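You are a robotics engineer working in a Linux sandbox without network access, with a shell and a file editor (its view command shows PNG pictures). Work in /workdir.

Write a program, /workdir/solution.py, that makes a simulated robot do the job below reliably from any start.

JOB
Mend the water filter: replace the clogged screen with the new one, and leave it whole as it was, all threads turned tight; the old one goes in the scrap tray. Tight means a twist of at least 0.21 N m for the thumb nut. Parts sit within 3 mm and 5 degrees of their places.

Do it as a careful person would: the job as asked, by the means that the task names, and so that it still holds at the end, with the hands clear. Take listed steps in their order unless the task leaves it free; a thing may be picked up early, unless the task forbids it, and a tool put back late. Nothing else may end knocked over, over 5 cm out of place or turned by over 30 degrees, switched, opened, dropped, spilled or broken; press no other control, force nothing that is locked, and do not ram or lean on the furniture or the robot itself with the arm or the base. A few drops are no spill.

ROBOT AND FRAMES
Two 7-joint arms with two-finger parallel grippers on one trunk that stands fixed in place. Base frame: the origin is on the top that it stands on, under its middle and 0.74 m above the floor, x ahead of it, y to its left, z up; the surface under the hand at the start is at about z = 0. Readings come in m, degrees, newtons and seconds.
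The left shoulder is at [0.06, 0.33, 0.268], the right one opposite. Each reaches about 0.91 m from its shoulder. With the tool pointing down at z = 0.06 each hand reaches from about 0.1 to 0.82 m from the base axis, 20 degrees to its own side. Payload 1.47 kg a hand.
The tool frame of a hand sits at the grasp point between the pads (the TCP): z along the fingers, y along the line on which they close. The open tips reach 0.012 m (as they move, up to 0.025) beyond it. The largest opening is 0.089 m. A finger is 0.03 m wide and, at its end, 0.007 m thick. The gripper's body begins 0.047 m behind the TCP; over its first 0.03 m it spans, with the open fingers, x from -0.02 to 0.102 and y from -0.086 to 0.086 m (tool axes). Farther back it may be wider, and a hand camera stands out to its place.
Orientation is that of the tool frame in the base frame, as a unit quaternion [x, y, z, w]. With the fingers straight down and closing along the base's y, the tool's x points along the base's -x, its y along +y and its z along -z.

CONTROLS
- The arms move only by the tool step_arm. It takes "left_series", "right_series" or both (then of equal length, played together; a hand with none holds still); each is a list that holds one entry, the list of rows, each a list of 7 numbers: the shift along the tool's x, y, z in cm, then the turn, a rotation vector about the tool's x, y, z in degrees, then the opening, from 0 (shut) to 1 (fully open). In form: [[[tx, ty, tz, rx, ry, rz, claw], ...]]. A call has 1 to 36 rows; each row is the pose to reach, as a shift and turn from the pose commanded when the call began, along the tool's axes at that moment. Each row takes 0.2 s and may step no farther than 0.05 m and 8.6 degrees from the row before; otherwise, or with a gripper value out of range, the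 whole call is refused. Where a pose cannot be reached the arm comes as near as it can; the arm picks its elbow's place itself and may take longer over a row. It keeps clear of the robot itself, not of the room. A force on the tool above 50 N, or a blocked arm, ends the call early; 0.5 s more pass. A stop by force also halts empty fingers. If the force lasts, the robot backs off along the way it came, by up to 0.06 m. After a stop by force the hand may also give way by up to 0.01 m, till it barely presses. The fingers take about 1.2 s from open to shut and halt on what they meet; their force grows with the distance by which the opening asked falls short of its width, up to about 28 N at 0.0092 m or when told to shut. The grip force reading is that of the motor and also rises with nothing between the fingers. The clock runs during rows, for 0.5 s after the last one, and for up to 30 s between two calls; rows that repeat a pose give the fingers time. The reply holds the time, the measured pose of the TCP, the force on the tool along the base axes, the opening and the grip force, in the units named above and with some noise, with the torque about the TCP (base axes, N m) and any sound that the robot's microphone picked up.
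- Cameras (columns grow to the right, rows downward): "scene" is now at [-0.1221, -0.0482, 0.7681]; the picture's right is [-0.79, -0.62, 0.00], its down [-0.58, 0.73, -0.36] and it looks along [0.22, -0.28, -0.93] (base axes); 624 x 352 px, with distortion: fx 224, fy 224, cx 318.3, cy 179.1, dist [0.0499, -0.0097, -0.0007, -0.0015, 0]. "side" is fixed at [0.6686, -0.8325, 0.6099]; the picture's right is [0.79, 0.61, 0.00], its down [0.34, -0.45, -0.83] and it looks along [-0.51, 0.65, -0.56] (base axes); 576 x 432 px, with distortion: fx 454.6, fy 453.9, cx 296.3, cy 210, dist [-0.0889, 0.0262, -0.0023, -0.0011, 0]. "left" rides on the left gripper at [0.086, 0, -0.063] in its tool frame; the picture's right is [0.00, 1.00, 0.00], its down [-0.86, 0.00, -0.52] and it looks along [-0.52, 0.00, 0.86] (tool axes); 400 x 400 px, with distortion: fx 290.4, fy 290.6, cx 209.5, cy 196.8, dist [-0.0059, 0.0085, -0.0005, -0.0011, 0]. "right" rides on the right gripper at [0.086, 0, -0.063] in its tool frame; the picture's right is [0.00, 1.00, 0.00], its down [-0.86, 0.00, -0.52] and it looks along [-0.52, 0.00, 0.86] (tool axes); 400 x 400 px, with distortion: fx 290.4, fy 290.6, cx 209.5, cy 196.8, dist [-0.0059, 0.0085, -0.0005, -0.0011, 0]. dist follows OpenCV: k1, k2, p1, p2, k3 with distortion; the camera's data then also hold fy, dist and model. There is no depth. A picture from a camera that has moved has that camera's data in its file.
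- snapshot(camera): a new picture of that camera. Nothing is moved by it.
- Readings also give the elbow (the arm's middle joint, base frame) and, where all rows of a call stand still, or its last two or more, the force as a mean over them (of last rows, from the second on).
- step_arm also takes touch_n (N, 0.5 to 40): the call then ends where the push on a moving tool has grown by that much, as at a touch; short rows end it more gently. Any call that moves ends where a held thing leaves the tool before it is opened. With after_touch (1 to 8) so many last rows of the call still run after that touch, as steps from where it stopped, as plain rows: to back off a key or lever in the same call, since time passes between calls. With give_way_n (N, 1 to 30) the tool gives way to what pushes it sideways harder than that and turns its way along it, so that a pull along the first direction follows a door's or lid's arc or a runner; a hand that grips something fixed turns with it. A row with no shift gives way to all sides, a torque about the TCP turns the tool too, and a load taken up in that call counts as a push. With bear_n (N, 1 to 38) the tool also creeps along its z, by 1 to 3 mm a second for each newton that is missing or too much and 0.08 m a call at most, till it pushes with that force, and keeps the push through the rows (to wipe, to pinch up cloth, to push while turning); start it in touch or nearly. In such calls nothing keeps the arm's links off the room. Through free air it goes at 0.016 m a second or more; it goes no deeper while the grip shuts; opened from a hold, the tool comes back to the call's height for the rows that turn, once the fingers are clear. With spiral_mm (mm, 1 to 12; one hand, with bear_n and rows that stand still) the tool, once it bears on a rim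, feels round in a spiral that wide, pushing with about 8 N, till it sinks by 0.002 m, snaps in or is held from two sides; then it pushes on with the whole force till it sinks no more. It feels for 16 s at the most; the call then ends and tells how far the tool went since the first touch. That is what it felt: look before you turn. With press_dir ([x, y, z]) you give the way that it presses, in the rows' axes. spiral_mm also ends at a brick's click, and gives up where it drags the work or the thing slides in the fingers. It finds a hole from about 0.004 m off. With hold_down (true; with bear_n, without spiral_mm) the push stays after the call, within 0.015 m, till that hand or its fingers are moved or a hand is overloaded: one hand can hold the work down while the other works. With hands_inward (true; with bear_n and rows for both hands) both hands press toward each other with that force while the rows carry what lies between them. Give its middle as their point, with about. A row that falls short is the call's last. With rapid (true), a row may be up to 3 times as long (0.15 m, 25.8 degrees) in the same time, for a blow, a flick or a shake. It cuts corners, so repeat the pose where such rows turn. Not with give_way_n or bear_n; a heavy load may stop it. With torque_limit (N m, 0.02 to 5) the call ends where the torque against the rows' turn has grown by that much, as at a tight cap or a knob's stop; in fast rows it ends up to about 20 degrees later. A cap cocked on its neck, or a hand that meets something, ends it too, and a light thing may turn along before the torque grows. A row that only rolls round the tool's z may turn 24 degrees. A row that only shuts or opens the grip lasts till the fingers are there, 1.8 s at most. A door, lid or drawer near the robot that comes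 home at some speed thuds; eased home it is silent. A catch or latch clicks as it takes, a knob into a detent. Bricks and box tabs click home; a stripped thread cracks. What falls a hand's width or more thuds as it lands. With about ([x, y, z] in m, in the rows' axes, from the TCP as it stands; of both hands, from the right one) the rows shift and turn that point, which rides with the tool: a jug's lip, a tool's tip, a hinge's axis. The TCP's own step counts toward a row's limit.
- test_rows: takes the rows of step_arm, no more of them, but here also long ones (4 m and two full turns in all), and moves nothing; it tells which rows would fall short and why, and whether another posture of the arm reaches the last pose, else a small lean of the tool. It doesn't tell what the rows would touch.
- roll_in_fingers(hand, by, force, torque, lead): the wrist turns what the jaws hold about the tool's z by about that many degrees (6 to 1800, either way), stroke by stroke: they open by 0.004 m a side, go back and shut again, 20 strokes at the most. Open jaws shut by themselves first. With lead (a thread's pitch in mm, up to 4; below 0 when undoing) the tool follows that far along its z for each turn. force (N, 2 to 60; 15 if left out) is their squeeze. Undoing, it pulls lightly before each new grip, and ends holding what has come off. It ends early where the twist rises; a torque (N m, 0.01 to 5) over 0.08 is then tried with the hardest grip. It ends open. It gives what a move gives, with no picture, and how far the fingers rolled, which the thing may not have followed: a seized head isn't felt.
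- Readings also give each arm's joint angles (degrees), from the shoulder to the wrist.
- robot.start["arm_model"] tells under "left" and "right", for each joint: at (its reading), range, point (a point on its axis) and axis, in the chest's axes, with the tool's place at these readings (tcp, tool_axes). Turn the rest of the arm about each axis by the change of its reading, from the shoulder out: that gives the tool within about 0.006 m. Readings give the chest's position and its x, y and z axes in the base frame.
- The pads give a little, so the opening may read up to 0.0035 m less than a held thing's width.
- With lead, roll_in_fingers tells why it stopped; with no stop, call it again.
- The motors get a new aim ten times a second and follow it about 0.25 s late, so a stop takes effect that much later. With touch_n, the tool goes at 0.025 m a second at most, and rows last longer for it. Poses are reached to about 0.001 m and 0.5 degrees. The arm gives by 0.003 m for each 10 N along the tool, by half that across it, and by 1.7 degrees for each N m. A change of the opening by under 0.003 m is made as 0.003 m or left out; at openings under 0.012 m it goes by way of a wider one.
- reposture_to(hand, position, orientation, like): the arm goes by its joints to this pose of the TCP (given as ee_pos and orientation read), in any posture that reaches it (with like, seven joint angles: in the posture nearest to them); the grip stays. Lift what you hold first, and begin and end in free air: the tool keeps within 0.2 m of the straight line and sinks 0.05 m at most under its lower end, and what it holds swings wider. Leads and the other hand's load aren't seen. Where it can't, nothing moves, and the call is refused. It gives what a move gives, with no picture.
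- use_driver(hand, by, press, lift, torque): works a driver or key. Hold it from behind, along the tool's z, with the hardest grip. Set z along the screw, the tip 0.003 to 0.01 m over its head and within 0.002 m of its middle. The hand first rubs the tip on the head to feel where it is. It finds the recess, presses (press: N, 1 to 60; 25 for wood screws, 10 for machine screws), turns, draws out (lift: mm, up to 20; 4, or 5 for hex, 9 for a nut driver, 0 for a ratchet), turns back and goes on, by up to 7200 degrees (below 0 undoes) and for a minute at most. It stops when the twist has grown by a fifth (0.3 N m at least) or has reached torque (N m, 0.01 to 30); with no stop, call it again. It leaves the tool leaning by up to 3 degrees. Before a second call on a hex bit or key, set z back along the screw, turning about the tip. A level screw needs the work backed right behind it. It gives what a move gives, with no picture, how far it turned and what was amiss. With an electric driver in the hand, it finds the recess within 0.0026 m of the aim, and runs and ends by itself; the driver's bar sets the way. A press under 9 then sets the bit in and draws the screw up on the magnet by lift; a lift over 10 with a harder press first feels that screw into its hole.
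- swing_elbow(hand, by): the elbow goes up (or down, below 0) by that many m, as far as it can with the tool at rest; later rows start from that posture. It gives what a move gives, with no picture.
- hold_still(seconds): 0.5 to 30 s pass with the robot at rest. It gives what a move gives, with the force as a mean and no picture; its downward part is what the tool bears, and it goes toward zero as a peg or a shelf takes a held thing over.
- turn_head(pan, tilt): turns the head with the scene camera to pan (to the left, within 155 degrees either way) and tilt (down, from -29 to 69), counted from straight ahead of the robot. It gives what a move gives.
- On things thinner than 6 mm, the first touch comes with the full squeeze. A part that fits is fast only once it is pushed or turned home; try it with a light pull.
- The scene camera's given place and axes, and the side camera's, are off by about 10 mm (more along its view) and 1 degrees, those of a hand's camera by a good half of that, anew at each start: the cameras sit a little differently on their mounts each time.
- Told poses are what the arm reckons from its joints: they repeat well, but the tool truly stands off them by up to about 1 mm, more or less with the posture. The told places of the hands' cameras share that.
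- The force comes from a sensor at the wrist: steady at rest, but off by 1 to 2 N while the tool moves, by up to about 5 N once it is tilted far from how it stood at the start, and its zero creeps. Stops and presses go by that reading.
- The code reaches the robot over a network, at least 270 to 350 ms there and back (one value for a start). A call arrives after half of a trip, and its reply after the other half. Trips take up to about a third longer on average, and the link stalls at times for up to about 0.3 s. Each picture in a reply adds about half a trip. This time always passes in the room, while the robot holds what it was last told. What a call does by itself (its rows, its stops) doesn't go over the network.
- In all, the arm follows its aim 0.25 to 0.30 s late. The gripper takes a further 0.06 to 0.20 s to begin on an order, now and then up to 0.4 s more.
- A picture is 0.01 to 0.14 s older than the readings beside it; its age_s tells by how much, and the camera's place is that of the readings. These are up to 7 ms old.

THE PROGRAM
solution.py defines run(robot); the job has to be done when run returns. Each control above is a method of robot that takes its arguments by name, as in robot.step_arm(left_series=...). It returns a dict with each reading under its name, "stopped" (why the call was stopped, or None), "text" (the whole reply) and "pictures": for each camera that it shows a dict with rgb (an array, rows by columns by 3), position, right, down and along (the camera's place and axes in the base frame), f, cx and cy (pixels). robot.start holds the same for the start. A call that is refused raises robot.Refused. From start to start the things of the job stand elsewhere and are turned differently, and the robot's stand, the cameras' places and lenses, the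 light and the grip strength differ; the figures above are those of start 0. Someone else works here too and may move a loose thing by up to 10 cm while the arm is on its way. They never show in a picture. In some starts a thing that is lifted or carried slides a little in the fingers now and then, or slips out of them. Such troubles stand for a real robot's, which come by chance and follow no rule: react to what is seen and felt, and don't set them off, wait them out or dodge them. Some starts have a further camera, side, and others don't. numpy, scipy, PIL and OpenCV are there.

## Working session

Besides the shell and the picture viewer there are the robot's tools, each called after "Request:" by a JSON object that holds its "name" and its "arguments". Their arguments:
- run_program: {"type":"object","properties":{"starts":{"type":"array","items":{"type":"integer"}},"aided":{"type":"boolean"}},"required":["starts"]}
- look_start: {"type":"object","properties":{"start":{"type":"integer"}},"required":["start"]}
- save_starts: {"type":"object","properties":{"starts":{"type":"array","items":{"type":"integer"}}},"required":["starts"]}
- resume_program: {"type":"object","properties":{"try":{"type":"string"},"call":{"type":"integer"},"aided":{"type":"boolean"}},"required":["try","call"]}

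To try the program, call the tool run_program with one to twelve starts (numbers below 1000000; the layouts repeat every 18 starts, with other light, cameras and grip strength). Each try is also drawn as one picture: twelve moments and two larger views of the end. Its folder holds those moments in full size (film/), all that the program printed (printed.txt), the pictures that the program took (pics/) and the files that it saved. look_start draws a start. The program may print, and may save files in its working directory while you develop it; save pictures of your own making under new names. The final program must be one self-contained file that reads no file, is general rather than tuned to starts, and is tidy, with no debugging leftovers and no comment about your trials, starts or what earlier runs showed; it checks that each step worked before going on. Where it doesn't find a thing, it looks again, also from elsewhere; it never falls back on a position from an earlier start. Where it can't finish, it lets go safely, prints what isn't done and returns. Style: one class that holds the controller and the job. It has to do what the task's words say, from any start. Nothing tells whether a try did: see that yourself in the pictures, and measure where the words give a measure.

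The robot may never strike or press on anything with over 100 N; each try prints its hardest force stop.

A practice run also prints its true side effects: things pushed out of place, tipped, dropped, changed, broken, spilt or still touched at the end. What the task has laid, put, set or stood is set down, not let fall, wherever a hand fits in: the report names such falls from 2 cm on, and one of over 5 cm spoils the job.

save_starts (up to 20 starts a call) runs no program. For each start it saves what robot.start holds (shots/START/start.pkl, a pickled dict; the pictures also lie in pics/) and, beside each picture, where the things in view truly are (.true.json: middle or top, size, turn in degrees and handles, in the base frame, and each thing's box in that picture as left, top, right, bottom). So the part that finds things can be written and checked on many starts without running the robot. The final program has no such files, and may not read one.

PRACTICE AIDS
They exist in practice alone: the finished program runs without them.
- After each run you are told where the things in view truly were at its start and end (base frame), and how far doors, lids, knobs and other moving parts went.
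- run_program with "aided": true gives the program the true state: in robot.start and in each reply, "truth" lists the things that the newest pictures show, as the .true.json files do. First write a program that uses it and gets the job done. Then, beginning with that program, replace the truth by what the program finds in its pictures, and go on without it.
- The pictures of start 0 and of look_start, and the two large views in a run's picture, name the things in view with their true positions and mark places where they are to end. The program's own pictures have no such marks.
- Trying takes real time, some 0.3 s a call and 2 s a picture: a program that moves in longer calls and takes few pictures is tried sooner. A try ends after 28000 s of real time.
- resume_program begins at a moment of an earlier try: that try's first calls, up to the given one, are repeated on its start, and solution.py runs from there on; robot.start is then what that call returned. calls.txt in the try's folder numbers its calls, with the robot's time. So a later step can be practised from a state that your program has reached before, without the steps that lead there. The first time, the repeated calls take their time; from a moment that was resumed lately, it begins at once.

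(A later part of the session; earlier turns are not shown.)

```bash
                    there = grid[y, x] + at((peak - reach) * cell, 0)
                    matches.append((i, j, (grid[y, x] - views[i].p) @ views[i].R,
                                    (there - views[j].p) @ views[j].R))
    return matches


def calibrate(views, centre):
    """The hand camera's mounting error that makes all views agree on the table, or None."""
    places, rotations = np.array([view.told.p for view in views]), np.array([view.told.R for view in views])

    def disagreement(mount, first, second, first_rays, second_rays):
        p, R = places + rotations @ mount[:3], rotations @ Rotation.from_rotvec(mount[3:]).as_matrix()
        hits = []
        for number, rays in ((first, first_rays), (second, second_rays)):
            rays = np.einsum("nij,nj->ni", R[number], rays)
            hits.append(p[number, :2] - rays[:, :2] * (p[number, 2] / rays[:, 2])[:, None])
        return 1000 * (hits[0] - hits[1]).ravel()

    mount = np.zeros(6)
    for reach, scales in ((30, (5, 1)), (4, (0.4,)), (3, (0.4,))):
        matches = grain_matches(views, centre, reach)
        if len(matches) < 40:
            return None
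        for scale in scales:
            mount = least_squares(disagreement, mount, loss="cauchy", f_scale=scale, x_scale=0.01,
                                  args=[np.array(column) for column in zip(*matches)]).x
        for view in views:
            remount(view, mount)
    return mount
E
cat > dev/p2.py <<'E'


class FilterRepair:
    """Controller and job. One hand does all the work while the other is held up out of its way."""

    def __init__(self, robot):
        self.robot = robot
        self.readings = dict(robot.start)
        self.hand = None
        self.aim = None             # pose last commanded
        self.claw = 1.0
        self.mount = np.zeros(6)    # error of the hand camera's told pose
        self.axis = None            # place of the filter's stud
        self.tray = None
        self.ground = None
        self.overview = []          # stances and views of the table before the work
        self.parts = {}             # pose in which each part was last seen
        self.lost = set()
        self.refitted = set()
        self.held = None
        self.load = None            # pose of the held part in tool axes
        self.bumps = []             # stances that the hand didn't get down to

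    # ------------------------------------------------------------ the arm

    def use(self, hand):
        self.hand = hand
        self.aim = self.tool()

    def tool(self):
        return pose(self.readings[f"{self.hand}_ee_pos"],
                    Rotation.from_quat(self.readings[f"{self.hand}_orientation"]).as_matrix())

    def width(self):
        return self.readings[f"{self.hand}_gripper_width"]

    def bearing(self, place):
        """The yaw at which the wrist is in the middle of its range over this place."""
        return heading(place[:2] - SHOULDER[self.hand])

    def stance(self):
        """The commanded stance, with its yaw counted the way the wrist is wound."""
        p, R = self.aim.p, self.aim.R
        wound = self.bearing(p) + SIDE[self.hand] * self.readings[f"{self.hand}_joint angles"][6]
        yaw = heading([R[0, 0] - R[1, 1], R[1, 0] + R[0, 1]])
        return np.array([*p, wound + wrap(yaw - wound), heading([-R[2, 2], R[2, 0]])])

    def series(self, path):
        rows = []
        for goal in path:
            shift = 100 * (goal.p - self.aim.p) @ self.aim.R
            twist = Rotation.from_matrix(self.aim.R.T @ goal.R).as_rotvec(degrees=True)
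            rows.append([float(number) for number in (*shift, *twist, self.claw)])
        return {f"{self.hand}_series": [rows]}

    def follow(self, path, **options):
        """Moves through the poses; returns why it didn't arrive, or None."""
        for first in range(0, len(path), 34):
            rows = path[first:first + 34]
            start, goal = self.aim, rows[-1]
            self.readings.update(self.robot.step_arm(**self.series(rows + [goal, goal]), **options))
            now, stop = self.tool(), self.readings["stopped"]
            if not stop and (np.linalg.norm(now.p - goal.p) > 0.003 or angle_between(now.R, goal.R) > 4):
                stop = "it fell short"
            shifted = stop or np.linalg.norm(now.p - start.p) > 0.001
            swung = max(angle_between(start.R, goal.R), angle_between(now.R, goal.R)) > 1
            self.aim = pose(now.p if shifted else goal.p, now.R if swung else goal.R)
            if self.held and (not self.grips(self.held) or "left the tool" in (stop or "")):
                self.note_slip()
            if stop:
                return stop
        return None

    def move(self, *stances, step=0.02):
        stop = self.follow(path_through([self.stance(), *stances], step, 7))
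        if stop:
            raise RuntimeError(f"the arm didn't arrive: {stop}")

    def feel_toward(self, stance, step, newtons):
        """Moves until the hand touches something; returns how far it still is from the stance."""
        self.follow(path_through([self.stance(), stance], step, 7), touch_n=newtons)
        return np.linalg.norm(self.tool().p - stance[:3])

    def press_down(self, newtons, **options):
        self.follow([self.aim] * 7, bear_n=newtons, press_dir=(-self.aim.R[2]).tolist(), **options)

    def set_fingers(self, width):
        self.claw = min(width / WIDEST, 1.0)
        self.follow([self.aim])

    def grips(self, name):
        return abs(self.width() - SHAPES[name].width + 0.001) < 0.005

    def route(self, stance):
        """Up, then across to above the stance, turning only in the free air toward the filter."""
        here, there = hovering(self.stance()), hovering(stance)
        if apart(here, there) < 0.03 and np.abs(here - there)[3:].max() < 20:
            return [here, there]
        inward = [np.array([*(end[:2] + self.axis) / 2, *end[2:4], 0]) for end in (here, there)]
        return [here, *inward, there]

    def hover_over(self, stance):
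        self.move(*self.route(stance))

    def reaches(self, stance):
        path = path_through([self.stance(), *self.route(stance), raised(stance, -0.003)], 0.1, 45)
        return not self.robot.test_rows(**self.series(path)).get(f"{self.hand} hand would fall short")

    def hold_up(self, hand):
        """Folds an arm upward within the upright plane that it already takes up."""
        self.use(hand)
        start, outward = self.aim, unit(self.bearing(self.aim.p))
        wrist = 0.28 * UP
        rise = at(SHOULDER[hand] + 0.15 * outward, 0.84) - (start.p + wrist)
        path = []
        for share in np.linspace(0, 1, 35)[1:]:
            swing = Rotation.from_rotvec(np.cross(at(outward, 0), UP) * 125 * share ** 1.3, degrees=True)
            path.append(pose(start.p + wrist + share * rise - swing.apply(wrist), swing.as_matrix() @ start.R))
        self.follow(path, touch_n=15)

    # ------------------------------------------------------------ room for the hand

    def bare_around(self, points):
        """How far the bare table extends round points; negative off it."""
        cells = (points[..., :2] - self.axis + MAP_HALF) / MAP_CELL
        return pick_out(self.ground, np.clip(cells, 0, len(self.ground) - 1))

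    def columns(self, but):
        """Known obstacles as (place, radius, top)."""
        fixed = [(place, 0.065, 1.0) for place in (HEAD_POST, *SHOULDER.values())] + [(self.axis, 0.035, 0.14)]
        loose = [(part.p, SHAPES[name].width / 2 + 0.015 * is_tipped(part.R), 2 * part.p[2])
                 for name, part in self.parts.items() if name != but and not self.on_filter(name)]
        return fixed + loose

    def awkwardness(self, stance, name):
        """Grows as the hand nears obstacles; whatever isn't bare table counts as a steep mound."""
        hull = stance[:3] + hand_hull(SHAPES[name].width + FINGER_PLAY) @ downward(*stance[3:]).T
        gaps = [0.57 * hull[:, 2] + 0.82 * self.bare_around(hull)]
        gaps += [np.maximum(apart(hull, place) - radius, hull[:, 2] - top)
                 for place, radius, top in self.columns(name)]
        crowding = np.sum((np.maximum(0.02 - np.min(gaps, 0), 0) / 0.005) ** 2)
        bumped = sum(apart(stance, bump) < 0.02 and np.abs(stance - bump)[3:].max() < 20 for bump in self.bumps)
        return crowding + 60 * bumped + abs(stance[3] - self.bearing(stance)) / 45

    def choose(self, options, name):
        """The cheapest of some (cost, stance) for handling a part that the arm can reach."""
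        ranked = sorted(options, key=lambda option: option[0] + self.awkwardness(option[1], name))
        for _, stance in ranked[:200]:
            if self.reaches(stance):
                return stance
        raise LookupError(f"the arm doesn't reach where it has to for the {name}")

    def free_spots(self):
        """Some (cost, place) on the bare table where the held part is easy to take up again."""
        places = table_grid(self.axis, 0.3, 0.01).reshape(-1, 3)
        room = np.min([self.bare_around(places), apart(places, self.tray) - 0.6 * TRAY_WIDTH]
                      + [apart(places, place) - radius - 0.02 for place, radius, _ in self.columns(self.held)], 0)
        reach = apart(places, SHOULDER[self.hand])
        cost = 30 * apart(places, self.axis) + 300 * np.maximum(
            [0.07 - room, 0.26 - reach, reach - 0.5, 0.2 - apart(places, HEAD_POST),
             0.25 - apart(places, SHOULDER[OTHER[self.hand]])], 0).sum(0)
        spots = []
        for number in np.argsort(cost):
            if room[number] > 0.035 and all(apart(places[number], place) > 0.04 for _, place in spots):
                spots.append((cost[number], places[number]))
            if len(spots) == 10:
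                break
        return [(cost + 100 * any(apart(place, bump) < 0.05 for bump in self.bumps), place)
                for cost, place in spots]

    # ------------------------------------------------------------ looking

    def look(self):
        view = view_of(self.robot.snapshot(camera=self.hand)["pictures"][self.hand])
        remount(view, self.mount)
        hide_fingers(view, self.tool(), self.width())
        return view

    def look_from(self, stance):
        self.move(*self.route(stance), stance)
        return self.look()

    def at_filter(self, z, yaw=0.0, outward=0.0):
        bearing = self.bearing(self.axis)
        return np.array([*(self.axis + outward * unit(bearing)), z, bearing + yaw, 0])

    def wide_views(self):
        pictures = self.robot.start["pictures"]
        for camera in sorted(pictures, key=lambda camera: camera != "scene"):
            yield view_of(pictures[camera])
        for pan in (0, -50, 50):
            self.robot.turn_head(pan=pan, tilt=62)
            yield view_of(self.robot.snapshot(camera="scene")["pictures"]["scene"])

    def find_filter(self):
        for view in self.wide_views():
            for place in red_knobs(view):
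                if self.hand is None:
                    worker = "left" if place[1] > 0 else "right"
                    self.hold_up(OTHER[worker])
                    self.use(worker)
                try:
                    return self.survey(place)
                except RuntimeError as trouble:
                    print(f"Looking again: {trouble}.")
        raise LookupError("the filter wasn't found")

    def survey(self, place):
        """Circles over the nut to calibrate the hand camera, locate the stud and map the table."""
        nut = SHAPES["nut"]
        self.axis = place
        self.move(raised(self.stance(), max(0, SURVEY_Z + 0.02 - self.aim.p[2])))
        way = 1 if self.stance()[3] > self.bearing(self.aim.p) else -1
        stances = [self.at_filter(SURVEY_Z, way * yaw, out) for yaw, out in ((120, 0), (0, 0.06), (-120, 0))]
        high = [self.look_from(stance) for stance in stances]
        sightings = [best_of(search([view], nut, place, 0.08, floor=BOWL_TOP_Z)) for view in high]
        if min(sighting.score for sighting in sightings) < nut.sure:
            raise RuntimeError("that red spot is not the thumb nut")
        self.axis = np.mean([sighting.p[:2] for sighting in sightings], 0)
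        low = [self.look_from(self.at_filter(z, way * yaw, out))
               for z, yaw, out in ((0.19, -90, 0), (0.22, 0, 0.05), (0.17, 0, 0), (0.19, 90, 0))]
        mount = calibrate(high + low, self.axis)
        fit = best_of(search(low, nut, self.axis, 0.02, floor=BOWL_TOP_Z))
        fit = refine(low, nut, fit, (0.001, 0.001, 0.001), (0, 0, 0))
        if mount is None or fit.score < nut.sure:
            raise RuntimeError("the views of the filter don't agree")
        self.mount, self.axis = mount, fit.p[:2]
        self.ground = ground_map(high + low, self.axis)
        self.overview = list(zip(stances, high))
        self.parts = {name: self.fitted_pose(name) for name in ("nut", "bowl", "old screen")}

    def find_supplies(self):
        views = [view for _, view in self.overview]
        self.find_tray(views)
        model = SHAPES["new screen"]
        self.parts["new screen"] = best_of(search(views, model, self.axis, 0.45, may_lie_at=self.may_lie_at))
        if self.parts["new screen"].score < model.sure:
            self.find("new screen")

    def lookouts(self, changes_only=False):
        """Sets of views of the table: from over the filter, then from farther out."""
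        views = []
        for stance, before in self.overview:
            views.append(self.look_from(stance))
            views[-1].before = before if changes_only else None
        yield views
        for direction in range(0, 360, 45):
            place = self.axis + 0.2 * unit(direction)
            bearing = self.bearing(place)
            yaw = bearing + np.clip(wrap(direction + 180 - bearing), YAWS[0], YAWS[-1])
            stance = np.array([*place, SURVEY_Z, yaw, 0])
            if self.bare_around(place) > 0 and self.reaches(stance):
                view = self.look_from(stance)
                self.ground = np.maximum(self.ground, ground_map([view], self.axis))
                yield [view]

    def find_tray(self, views):
        """Locates the tray in these views, or else from elsewhere."""
        lookouts = self.lookouts()
        while views:
            tray = orange_tray(views, self.axis)
            if tray is not None:
                self.tray = tray
                return
            views = next(lookouts, None)
        raise LookupError("the scrap tray wasn't found")

    def may_lie_at(self, place):
        return (self.bare_around(place) > -0.03 or apart(place, self.axis) < PLATE_RADIUS
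                or apart(place, self.tray) < 0.7 * TRAY_WIDTH) and apart(place, self.axis) > 0.035

    def sightings(self, name):
        """Where a lost part may be: standing near its last place, or lying anywhere."""
        model = SHAPES[name]
        yield from search([self.look()], model, self.parts[name].p, 0.14, may_lie_at=self.may_lie_at)[:1]
        for views in self.lookouts(changes_only=name != "new screen"):
            yield from search(views, model, self.axis, 0.55, model.rests, may_lie_at=self.may_lie_at)[:4]

    def find(self, name):
        model, examined = SHAPES[name], []
        self.set_fingers(WIDEST)
        for guess in self.sightings(name):
            if guess.score > 0.65 * model.sure and all(apart(guess.p, place) > 0.03 for place in examined):
                examined.append(guess.p)
                part = self.examine(name, guess.p)
                if part.score > model.sure:
                    self.parts[name] = part
                    self.lost.discard(name)
                    return
        raise LookupError(f"the {name} wasn't found")

    def examine(self, name, place):
        """Looks at a place from three sides and fits the part there, however it lies."""
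        model, bearing, views = SHAPES[name], self.bearing(place), []
        for wish in (-105, 0, 105):
            options = [(abs(yaw - wish) / 5 + 100 * back,
                        np.array([*(place[:2] + back * unit(bearing + yaw)), 0.17, bearing + yaw, 0]))
                       for yaw in YAWS for back in (0.04, 0.12)]
            views.append(self.look_from(self.choose(options, name)))
        floor = TRAY_FLOOR_Z * (apart(place, self.tray) < TRAY_WIDTH / 2)
        resting = best_of(search(views, model, place, 0.04, model.rests, floor))
        propped = refine(views, model, resting, (0.004, 0.004, 0.004), (10, 10, 10), rounds=24)
        return propped if propped.score > 1.2 * resting.score else resting

    def confirm(self, name, view, slack):
        """Checks that a part lies where it is thought to, and locates it anew."""
        model, expected = SHAPES[name], self.parts[name]
        part = refine_at_rest([view], model, expected, slack)
        if part.score < model.sure or apart(part.p, expected.p) > 3 * slack:
            self.lost.add(name)
            raise RuntimeError(f"the {name} isn't where it was")
        return part

    def has_slid(self, view):
        """Measures how the held part sits in the fingers and tells whether that has changed."""
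        model, tool = SHAPES[self.held], self.tool()
        expected = pose(tool.p + tool.R @ self.load.p, tool.R @ self.load.R)
        part = best_of(refine([view], model, expected, (shift, 0.0003, shift), (0, swing, 0), tool.R)
                       for shift, swing in ((0.002, 4), (0.006, 12)))
        shift, sight = part.p - expected.p, expected.p - view.p
        aside = np.linalg.norm(np.cross(shift, sight)) / np.linalg.norm(sight)
        changed = aside > 0.0018 or np.linalg.norm(shift) > 0.006 or lean_of(part.R.T @ expected.R) > 4
        if changed and part.score > 0.7 * model.sure:
            self.load = pose((part.p - tool.p) @ tool.R * [1, 0, 1], tool.R.T @ part.R)
            return True
        return False

    def height_on_filter(self, name):
        """The height of a part's middle on the stud as the hand sees it, or None if it isn't there."""
        model, view = SHAPES[name], self.look()
        part = best_of(refine([view], model, pose(at(self.axis, model.fitted_z + lift)), (0, 0, 0.002), (1, 1, 0))
                       for lift in (0, 0.004, 0.008))
        return part.p[2] if part.score > 0.6 * model.sure else None

    # ------------------------------------------------------------ where the parts are

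    def fitted_pose(self, name):
        return pose(at(self.axis, SHAPES[name].fitted_z))

    def on_filter(self, name):
        return apart(self.parts[name].p, self.axis) < 0.02

    def is_aside(self, name):
        return not self.on_filter(name)

    def is_in_tray(self, name):
        return apart(self.parts[name].p, self.tray) < 0.045 and self.parts[name].p[2] < 0.04

    def is_refitted(self, name):
        return name in self.refitted

    def note_slip(self):
        """A part that slips out over the stud is sought there first, and else on the table."""
        name, self.held = self.held, None
        self.parts[name] = pose(self.aim.p)
        if self.on_filter(name):
            self.parts[name] = self.fitted_pose(name)
        else:
            self.lost.add(name)
        raise RuntimeError(f"the {name} slipped out of the fingers")

    # ------------------------------------------------------------ taking and placing

    def close_on(self, name):
        self.set_fingers(0)
        if not self.grips(name):
            self.lost.add(name)
            raise RuntimeError(f"the fingers missed the {name}")
        tool, part = self.tool(), self.parts[name]
        skew = skew_of(SHAPES[name], tool.R.T @ part.R)
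        self.held, self.load = name, pose((part.p - tool.p) @ tool.R * [1, 0, 1], turn("y", 180 - skew))

    def let_go(self):
        self.held = None
        self.set_fingers(self.width() + 0.02)
        self.move(raised(self.stance(), 0.04), step=0.008)

    def pick_up(self, name):
        """Takes a part from the table, in a grip from which it can best be set upright."""
        model, part = SHAPES[name], self.parts[name]
        bearing, yaws, options = self.bearing(part.p), YAWS, []
        if is_tipped(part.R):
            yaws = [wrap(heading(part.R[:, 2]) + half - bearing) for half in (0, 180)]
        for yaw, pitch in lattice(bearing + np.array(yaws), PITCHES):
            skew = skew_of(model, downward(yaw, pitch).T @ part.R)
            lean, next_pitch = righting(model, skew)
            cost = 30 * (pitch != 0) + (abs(pitch) + abs(next_pitch)) / 10 + 2 * abs(lean) * (name != "old screen")
            options.append((cost, grip_stance(model, part, yaw, pitch)))
        stance = self.choose(options, name)
        self.hover_over(stance)
        self.set_fingers(model.width + FINGER_PLAY)
        for height, slack in ((0.05, 0.003), (0.0, 0.0015)):
            self.parts[name] = self.confirm(name, self.look(), slack)
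            stance = grip_stance(model, self.parts[name], *stance[3:])
            if self.feel_toward(raised(stance, height), 0.005, 4) > 0.004:
                self.bumps.append(stance)
                raise RuntimeError(f"the hand didn't get down to the {name}")
        self.confirm(name, self.look(), 0.0012)
        self.close_on(name)
        self.move(hovering(self.stance()), step=0.012)

    def take_off(self, name):
        """Draws a part up over the stud; the nut is unscrewed first."""
        model, is_nut = SHAPES[name], name == "nut"
        yaw = -72 * is_nut
        self.hover_over(self.at_filter(CARRY_Z, yaw))
        self.set_fingers(model.width + FINGER_PLAY)
        z = self.height_on_filter(name) if is_nut else model.fitted_z
        if z is None or self.feel_toward(self.at_filter(z + model.depth, yaw), 0.005, 5) > 0.004:
            self.lost.add(name)
            raise RuntimeError(f"the {name} doesn't sit on the filter")
        self.parts[name] = pose(at(self.axis, z))
        self.close_on(name)
        if is_nut:
            self.held = None
            if "come off" not in self.turn_nut(-1, 1.0) or not self.grips(name):
                raise RuntimeError("the nut didn't come off")
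            self.held, self.claw = name, 0.0
        self.move(raised(self.stance(), 0.025), step=0.004)
        self.move(hovering(self.stance()), step=0.01)

    def turn_nut(self, way, torque):
        """Turns the nut down (1) or up (-1) until something ends that; returns what did."""
        for _ in range(6):
            self.readings.update(self.robot.roll_in_fingers(
                hand=self.hand, by=1800 * way, force=25, lead=THREAD_PITCH_MM * way, torque=torque))
            self.aim, self.claw = self.tool(), self.width() / WIDEST
            if self.readings["stopped"]:
                break
        return self.readings["stopped"] or ""

    def carrying(self, place, yaw, pitch):
        """The stance that brings the held part's middle to a place."""
        return np.array([*(place - downward(yaw, pitch) @ self.load.p), yaw, pitch])

    def carry_to(self, spots, floor):
        """Hovers over the best of some (cost, place); returns the stance that sets the part down."""
        model = SHAPES[self.held]
        lean, upright = righting(model, skew_of(model, self.load.R))
        options = []
        for tilt in (0, 15, -15):
            pitch = np.clip(upright + tilt, PITCHES[0], PITCHES[-1])
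            z = floor + standing_height(model, downward(0, pitch) @ self.load.R)
            options += [(cost + 20 * abs(tilt), self.carrying(at(place, z), self.bearing(place) + yaw, pitch))
                        for cost, place in spots for yaw in YAWS]
        stance = self.choose(options, self.held)
        self.hover_over(stance)
        R = turn("z", stance[3]) @ turn("y", lean)
        place = stance[:3] + downward(*stance[3:]) @ self.load.p
        self.parts[self.held] = pose(at(place, floor + standing_height(model, R)), R)
        return stance

    def set_down(self, stance):
        """Lowers the held part until it touches, lets go and rises."""
        blocked = self.feel_toward(raised(stance, 0.012), 0.005, 4) > 0.004
        if blocked or not 0.002 < self.feel_toward(raised(stance, -0.015), 0.0015, 2.5) < 0.023:
            self.bumps.append(stance)
            raise RuntimeError(f"the {self.held} didn't come down on a clear place")
        self.let_go()
        self.move(hovering(self.stance()))

    def put_aside(self, name):
        stance = self.carry_to(self.free_spots(), 0.0)
        if not self.has_slid(self.look()):
            self.set_down(stance)
            self.parts[name] = self.confirm(name, self.look(), 0.003)

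    def scrap(self, name):
        tray = self.tray
        spots = [(0, tray)] + [(15, tray + 0.02 * unit(direction)) for direction in range(0, 360, 90)]
        stance = self.carry_to(spots, TRAY_FLOOR_Z)
        view = self.look()
        slid = self.has_slid(view)
        self.find_tray([view])
        if not slid and apart(tray, self.tray) < 0.012:
            self.hover_over(stance)
            self.set_down(stance)
            view = self.look()
            self.parts[name] = self.confirm(name, view, 0.003)
            self.find_tray([view])

    def thread_on_stud(self, yaw, z, newtons):
        """Lowers the held part over the stud until its middle is at z; returns what is missing."""
        pitch = skew_of(SHAPES[self.held], self.load.R)
        goal = self.carrying(at(self.axis, z), yaw, pitch)
        self.hover_over(goal)
        self.feel_toward(raised(goal, 0.025), 0.005, 4)
        for _ in range(2):
            if self.tool().p[2] - goal[2] < 0.03:
                self.feel_toward([*self.aim.p[:2], *raised(goal, -0.006)[2:]], 0.0015, 3.5)
            if self.tool().p[2] - goal[2] < 0.003:
                break
            self.press_down(10, spiral_mm=4)
        self.press_down(newtons)
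        return self.tool().p[2] - goal[2]

    def seat(self, name):
        """Sets the new screen or the bowl into its seat."""
        model, stance = SHAPES[name], self.at_filter(CARRY_Z)
        self.hover_over(stance)
        self.has_slid(self.look())
        if abs(skew_of(model, self.load.R)) > 20 or self.load.p[2] < 0.005:
            return self.put_aside(name)
        if abs(self.thread_on_stud(stance[3], model.fitted_z, 10)) > 0.003:
            self.back_off(f"the {name} didn't go into its seat")
            return None if self.has_slid(self.look()) else self.put_aside(name)
        self.parts[name] = self.fitted_pose(name)
        self.let_go()
        self.refitted.add(name)

    def screw_on(self, name):
        """Starts the nut on the stud and turns it tight; it has to sit true in the fingers."""
        model, stance = SHAPES[name], self.at_filter(CARRY_Z, 72)
        self.hover_over(stance)
        self.has_slid(self.look())
        if abs(skew_of(model, self.load.R)) > 4 or abs(self.load.p[0]) > 0.002 or self.load.p[2] > 0.023:
            return self.put_aside(name)
        if self.thread_on_stud(stance[3], STUD_TOP_Z + 0.0005, 4) > 0.005:
            self.back_off("the nut didn't go onto the stud")
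            return self.put_aside(name)
        self.held, self.parts[name] = None, self.fitted_pose(name)
        tight = "torque" in self.turn_nut(1, TIGHT_NM)
        self.let_go()
        z = self.height_on_filter(name)
        if not tight or z is None or z > model.fitted_z + 0.0025:
            raise RuntimeError("the nut didn't run down tight")
        self.refitted.add(name)

    # ------------------------------------------------------------ the job

    def back_off(self, trouble):
        print(f"Trying again: {trouble}.")
        if not self.held and self.claw == 0:
            self.set_fingers(self.width() + 0.02)
        self.follow(path_through([self.stance(), hovering(self.stance())], 0.008, 7))

    def bring(self, name, deliver, is_done):
        """Finds, takes and delivers a part, as often as it needs to be where it belongs."""
        for _ in range(ATTEMPTS):
            try:
                if name in self.lost:
                    self.find(name)
                if not self.held:
                    if is_done(name):
                        return
                    (self.take_off if self.on_filter(name) else self.pick_up)(name)
                deliver(name)
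            except RuntimeError as trouble:
                self.back_off(trouble)
        raise LookupError("too many attempts failed")

    def withdraw(self):
        try:
            for _ in range(3):
                if self.held:
                    self.put_aside(self.held)
            if self.hand:
                self.move(raised(hovering(self.stance()), 0.08))
        except (RuntimeError, LookupError, self.robot.Refused) as trouble:
            print(f"While withdrawing: {trouble}.")

    def run(self):
        steps = [("find the filter", self.find_filter),
                 ("find the tray and the new screen", self.find_supplies),
                 ("take the nut off", lambda: self.bring("nut", self.put_aside, self.is_aside)),
                 ("take the bowl off", lambda: self.bring("bowl", self.put_aside, self.is_aside)),
                 ("scrap the old screen", lambda: self.bring("old screen", self.scrap, self.is_in_tray)),
                 ("fit the new screen", lambda: self.bring("new screen", self.seat, self.is_refitted)),
                 ("fit the bowl", lambda: self.bring("bowl", self.seat, self.is_refitted)),
                 ("tighten the nut", lambda: self.bring("nut", self.screw_on, self.is_refitted))]
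        for number, (title, step) in enumerate(steps):
            try:
                step()
            except (RuntimeError, LookupError, self.robot.Refused) as trouble:
                print(f"Stopping: {trouble}. Not done: {', '.join(left for left, _ in steps[number:])}.")
                break
            print(f"Done: {title}.")
        self.withdraw()


def run(robot):
    FilterRepair(robot).run()
E
cat > dev/p3.py <<'E'


# ================================================================ development harness
import pickle, time, traceback
TRUE = {"nut": "thumb nut", "bowl": "filter bowl", "old screen": "clogged screen", "new screen": "new screen"}
DROPS = __DROPS__
np.set_printoptions(precision=1, suppress=True)


class Dev(FilterRepair):
    def __init__(self, robot):
        super().__init__(robot)
        self.T, self.count, self.lifts, self.tests = {}, 0, 0, 0
        self.truth(robot.start)
        self.rng = np.random.default_rng(int(abs(robot.start["pictures"]["scene"]["rgb"].astype(int).sum())))
        self.drops = DROPS(self.rng) if callable(DROPS) else DROPS

    def truth(self, r):
        for t in r.get("truth", []):
            if "centre" in t:
                self.T[t["name"]] = t

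    def versus(self, name, part):
        t = self.T.get(TRUE[name])
        s = f"{name} at {np.round(part.p * 1000, 1)} lean {lean_of(part.R):.0f} az {heading(part.R[:, 2]):.0f} score {part.score:.2f}"
        return s + (f" | err {1000 * (part.p - t['centre'])} tilt {t['tilt']}" if t else "")

    def follow(self, path, **o):
        try:
            stop = super().follow(path, **o)
        finally:
            self.truth(self.readings)
        if stop or "bear_n" in o:
            r, h = self.readings, self.hand
            t = self.T.get(TRUE.get(self.held))
            print("   ", r["clock"], self.stance() * [1000, 1000, 1000, 1, 1], "F", r[h + "_wrist_force"], "w", self.width(),
                  [k for k in o if k != "press_dir"], (stop or "")[:90], (t["centre"], t["tilt"]) if t else "")
        return stop

    def look(self):
        r = self.robot.snapshot(camera=self.hand)
        self.truth(r)
        view = view_of(r["pictures"][self.hand])
        remount(view, self.mount)
        hide_fingers(view, self.tool(), self.width())
        self.count += 1
        names = [f.name for f in traceback.extract_stack()]
        tag = next(n for n in names[::-1] if n not in ("look", "look_from", "<listcomp>"))
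        d = {k: v for k, v in self.readings.items() if k != "arm_model"}
        d.update(pictures=r["pictures"], T=dict(self.T), hand=self.hand, mount=self.mount, held=self.held, load=self.load, parts=self.parts, axis=self.axis)
        pickle.dump(d, open(f"{self.count:03d}_{tag}.pkl", "wb"))
        return view

    def reaches(self, s):
        self.tests += 1
        return super().reaches(s)

    def choose(self, options, name):
        self.tests = 0
        s = super().choose(options, name)
        cost = [c for c, o in options if o is s][0]
        print("  choose", name, s * [1000, 1000, 1000, 1, 1], f"rel {s[3] - self.bearing(s):.0f} cost {cost:.0f} awk {self.awkwardness(s, name):.0f} tests {self.tests}")
        return s

    def find_supplies(self):
        super().find_supplies()
        print("  mount", self.mount * [1000, 1000, 1000, 57, 57, 57], self.versus("nut", self.parts["nut"]))
        print("  ", self.versus("new screen", self.parts["new screen"]), "tray", self.tray * 1000)

    def confirm(self, name, view, slack):
        part = refine_at_rest([view], SHAPES[name], self.parts[name], slack)
        print("  confirm", self.count, self.versus(name, part), f"moved {1000 * apart(part.p, self.parts[name].p):.1f}")
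        return super().confirm(name, view, slack)

    def sightings(self, name):
        for g in super().sightings(name):
            print("  sighting", self.count, self.versus(name, g))
            yield g

    def examine(self, name, place):
        g = super().examine(name, place)
        print("  examine", self.count, self.versus(name, g))
        return g

    def has_slid(self, view):
        before = self.load
        r = super().has_slid(view)
        t, tool, m = self.T.get(TRUE[self.held]), self.tool(), SHAPES[self.held]
        print("  SLID" if r else "  held", self.count, self.held, before.p * 1000, f"{skew_of(m, before.R):.0f} ->", self.load.p * 1000, f"{skew_of(m, self.load.R):.0f}",
              f"| true {1000 * (t['centre'] - tool.p) @ tool.R} tilt {t['tilt']} pitch {self.stance()[4]:.0f}" if t else "")
        return r

    def height_on_filter(self, name):
        z = super().height_on_filter(name)
        print("  height", self.count, name, z and round(z, 4), self.T.get(TRUE[name], {}).get("centre"))
        return z

    def thread_on_stud(self, *a):
        r = super().thread_on_stud(*a)
        print(f"  threaded {self.held} missing {1000 * r:.1f}")
        return r

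    def turn_nut(self, way, torque):
        r = super().turn_nut(way, torque)
        self.truth(self.readings)
        print("  turn", self.readings["clock"], r, self.stance() * [1000, 1000, 1000, 1, 1], self.width(), self.T.get("thumb nut", {}).get("centre"))
        return r

    def close_on(self, name):
        super().close_on(name)
        self.lifts += 1
        self.fuse = self.drops.get((name, self.on_filter(name)))

    def move(self, *stances, step=0.02):
        """Opens the fingers after so much way with a part, to practise the recovery."""
        if self.held and getattr(self, "fuse", None) is not None:
            path, last = path_through([self.stance(), *stances], step, 7), self.aim.p
            for k, q in enumerate(path):
                self.fuse -= np.linalg.norm(q.p - last)
                last = q.p
                if self.fuse < 0:
                    self.drops = {key: v for key, v in self.drops.items() if key[0] != self.held or (key[1] is False and (self.held, True) in self.drops)}
                    self.fuse = None
                    self.follow(path[:k + 1])
                    here = self.stance()
                    if here[2] > 0.19 or apart(here, self.axis) > 0.05:
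                        self.follow(path_through([here, here + [0, 0, 0, 0, self.rng.uniform(-25, 25)]], 0.02, 7))
                    name, self.held = self.held, None
                    self.set_fingers(self.width() + 0.012)
                    self.follow(path_through([self.stance(), here], 0.02, 7))
                    self.held = name
                    print("  DROP", name, self.T.get(TRUE[name]))
                    self.note_slip()
        return super().move(*stances, step=step)


def run(robot):
    job = Dev(robot)
    try:
        job.run()
    except Exception:
        traceback.print_exc(file=__import__("sys").stdout)
    print(" " * 3000)
E
cat > build.sh <<'E'
#!/bin/bash
# ./build.sh            final program;  ./build.sh dev [drops]   with the harness
cd /workdir
cat dev/p1.py dev/p2.py > solution.py
cp solution.py dev/sol.py
if [ "$1" = dev ]; then python - "$2" <<'P' >> solution.py
import sys
print(open('dev/p3.py').read().replace('__DROPS__', sys.argv[1] or '{}'))
P
fi
python -c "import ast;ast.parse(open('solution.py').read())"; wc -l solution.py
E
chmod +x build.sh; ./build.sh dev
cat > dev/data.py <<'E'
import glob,pickle,os,time
from sol import *
NAME={'nut':'thumb nut','bowl':'filter bowl','old screen':'clogged screen','new screen':'new screen','tray':'scrap tray'}
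SHORT={'nut':'nut','bowl':'bowl','old':'old screen','new':'new screen'}
def load(f,m=None,cam=None):
    d=pickle.load(open(f,'rb')); h=d['hand']; v=view_of(d['pictures'][cam or h]); v.d=d; v.f=f
    if m is not None: remount(v,m)
    if not cam:
        v.tool=pose(d[h+'_ee_pos'],Rotation.from_quat(d[h+'_orientation']).as_matrix()); v.opening=d[h+'_gripper_width']
        hide_fingers(v,v.tool,v.opening)
    return v
def mount(r):
    f=f'dev/m_{os.path.basename(r)}.npy'
    return np.load(f) if os.path.exists(f) else pickle.load(open(sorted(glob.glob(r+'/*.pkl'))[-1],'rb'))['mount']
def views(r,pat): m=mount(r); return [load(f,m) for f in sorted(glob.glob(f'{r}/*_{pat}.pkl'))]
def view(r,n): return load(glob.glob(f'{r}/{n:03d}_*.pkl')[0],mount(r))
RUNS=sorted(glob.glob('runs/00[678]_*'))
def draw(v,model,g,size=300,zoom=None):
    _,_,px,n=outline(v,model,g.p[None],g.R[None]); c=(px.min(0)+px.max(0))/2; z=zoom or size/(np.ptp(px,axis=0).max()*1.4)
    M=np.float32([[z,0,size/2-z*c[0]],[0,z,size/2-z*c[1]]])
    im=cv2.warpAffine((255*(v.rgb/255)**0.7).astype(np.uint8)[:,:,::-1],M,(size,size),flags=cv2.INTER_CUBIC)
    for a,b in zip(px*z+M[:,2],n):
        cv2.line(im,tuple(np.rint(a).astype(int).tolist()),tuple(np.rint(a+3*b/(np.linalg.norm(b)+1e-9)).astype(int).tolist()),(0,255,0),1)
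    return im
def sheet(ims,cols,f='/tmp/m.png'):
    ims=ims+[0*ims[0]]*(-len(ims)%cols); cv2.imwrite(f,np.vstack([np.hstack(ims[i:i+cols]) for i in range(0,len(ims),cols)]))
E
cat > log.sh <<'E'
#!/bin/bash
for d in "$@"; do echo "== $d"; grep -v '^ *$' runs/$d/printed.txt | sed 's/stopped in row [0-9]* (\w* hand): //; s/force on the tool changed by as much as was asked[^(]*/touch /; s/  */ /g' | cut -c1-220; done
E
chmod +x log.sh
```

```text
1275 solution.py
```

Request:
{"name": "run_program", "arguments": {"starts": [2,7], "aided": true}}

```text
start 2: the program ran to its end; ended at 1070 s after 332 calls; force stops 0; side effects: none; picture: runs/013_start2/film.png
truly, at the start (base frame, m): new screen middle [0.095, 0.086, 0.031], turned -38.0 degrees; filter bowl middle [0.205, 0.065, 0.083], turned -90.0 degrees; thumb nut middle [0.205, 0.065, 0.128], turned -90.0 degrees; clogged screen middle [0.205, 0.065, 0.079], turned -90.0 degrees; scrap tray top [0.117, -0.168, 0.004], turned -111.0 degrees; leaflet middle [0.545, 0.022, 0.133], turned -95.0 degrees
truly, at the end (base frame, m): new screen middle [0.205, 0.064, 0.079], turned -76.0 degrees; filter bowl middle [0.315, 0.123, 0.035], turned -48.0 degrees; thumb nut middle [0.317, 0.003, 0.01], turned 171.0 degrees; clogged screen middle [0.134, -0.173, 0.035], turned -5.0 degrees; scrap tray top [0.117, -0.168, 0.004], turned -111.0 degrees; scrap tray middle [0.117, -0.168, 0.015], turned -111.0 degrees; leaflet middle [0.545, 0.022, 0.133], turned -95.0 degrees

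start 7: the program ran to its end; ended at 1055 s after 327 calls; force stops 0; side effects: none; picture: runs/013_start7/film.png
truly, at the start (base frame, m): new screen middle [0.101, -0.056, 0.031], turned 43.0 degrees; filter bowl middle [0.24, -0.233, 0.083], turned -45.0 degrees; thumb nut middle [0.24, -0.233, 0.128], turned -45.0 degrees; clogged screen middle [0.24, -0.233, 0.079], turned -45.0 degrees; scrap tray top [0.299, -0.415, 0.004], turned -4.0 degrees; leaflet middle [0.333, 0.043, 0.133], turned -29.0 degrees; scrap tray middle [0.299, -0.415, 0.015], turned -4.0 degrees
truly, at the end (base frame, m): new screen middle [0.241, -0.233, 0.079], turned 103.0 degrees; filter bowl middle [0.211, -0.084, 0.035], turned -15.0 degrees; thumb nut middle [0.35, -0.174, 0.01], turned -113.0 degrees; clogged screen middle [0.302, -0.418, 0.035], turned -169.0 degrees; scrap tray top [0.299, -0.415, 0.004], turned -4.0 degrees; scrap tray middle [0.299, -0.415, 0.015], turned -4.0 degrees; leaflet middle [0.333, 0.043, 0.133], turned -29.0 degrees
```

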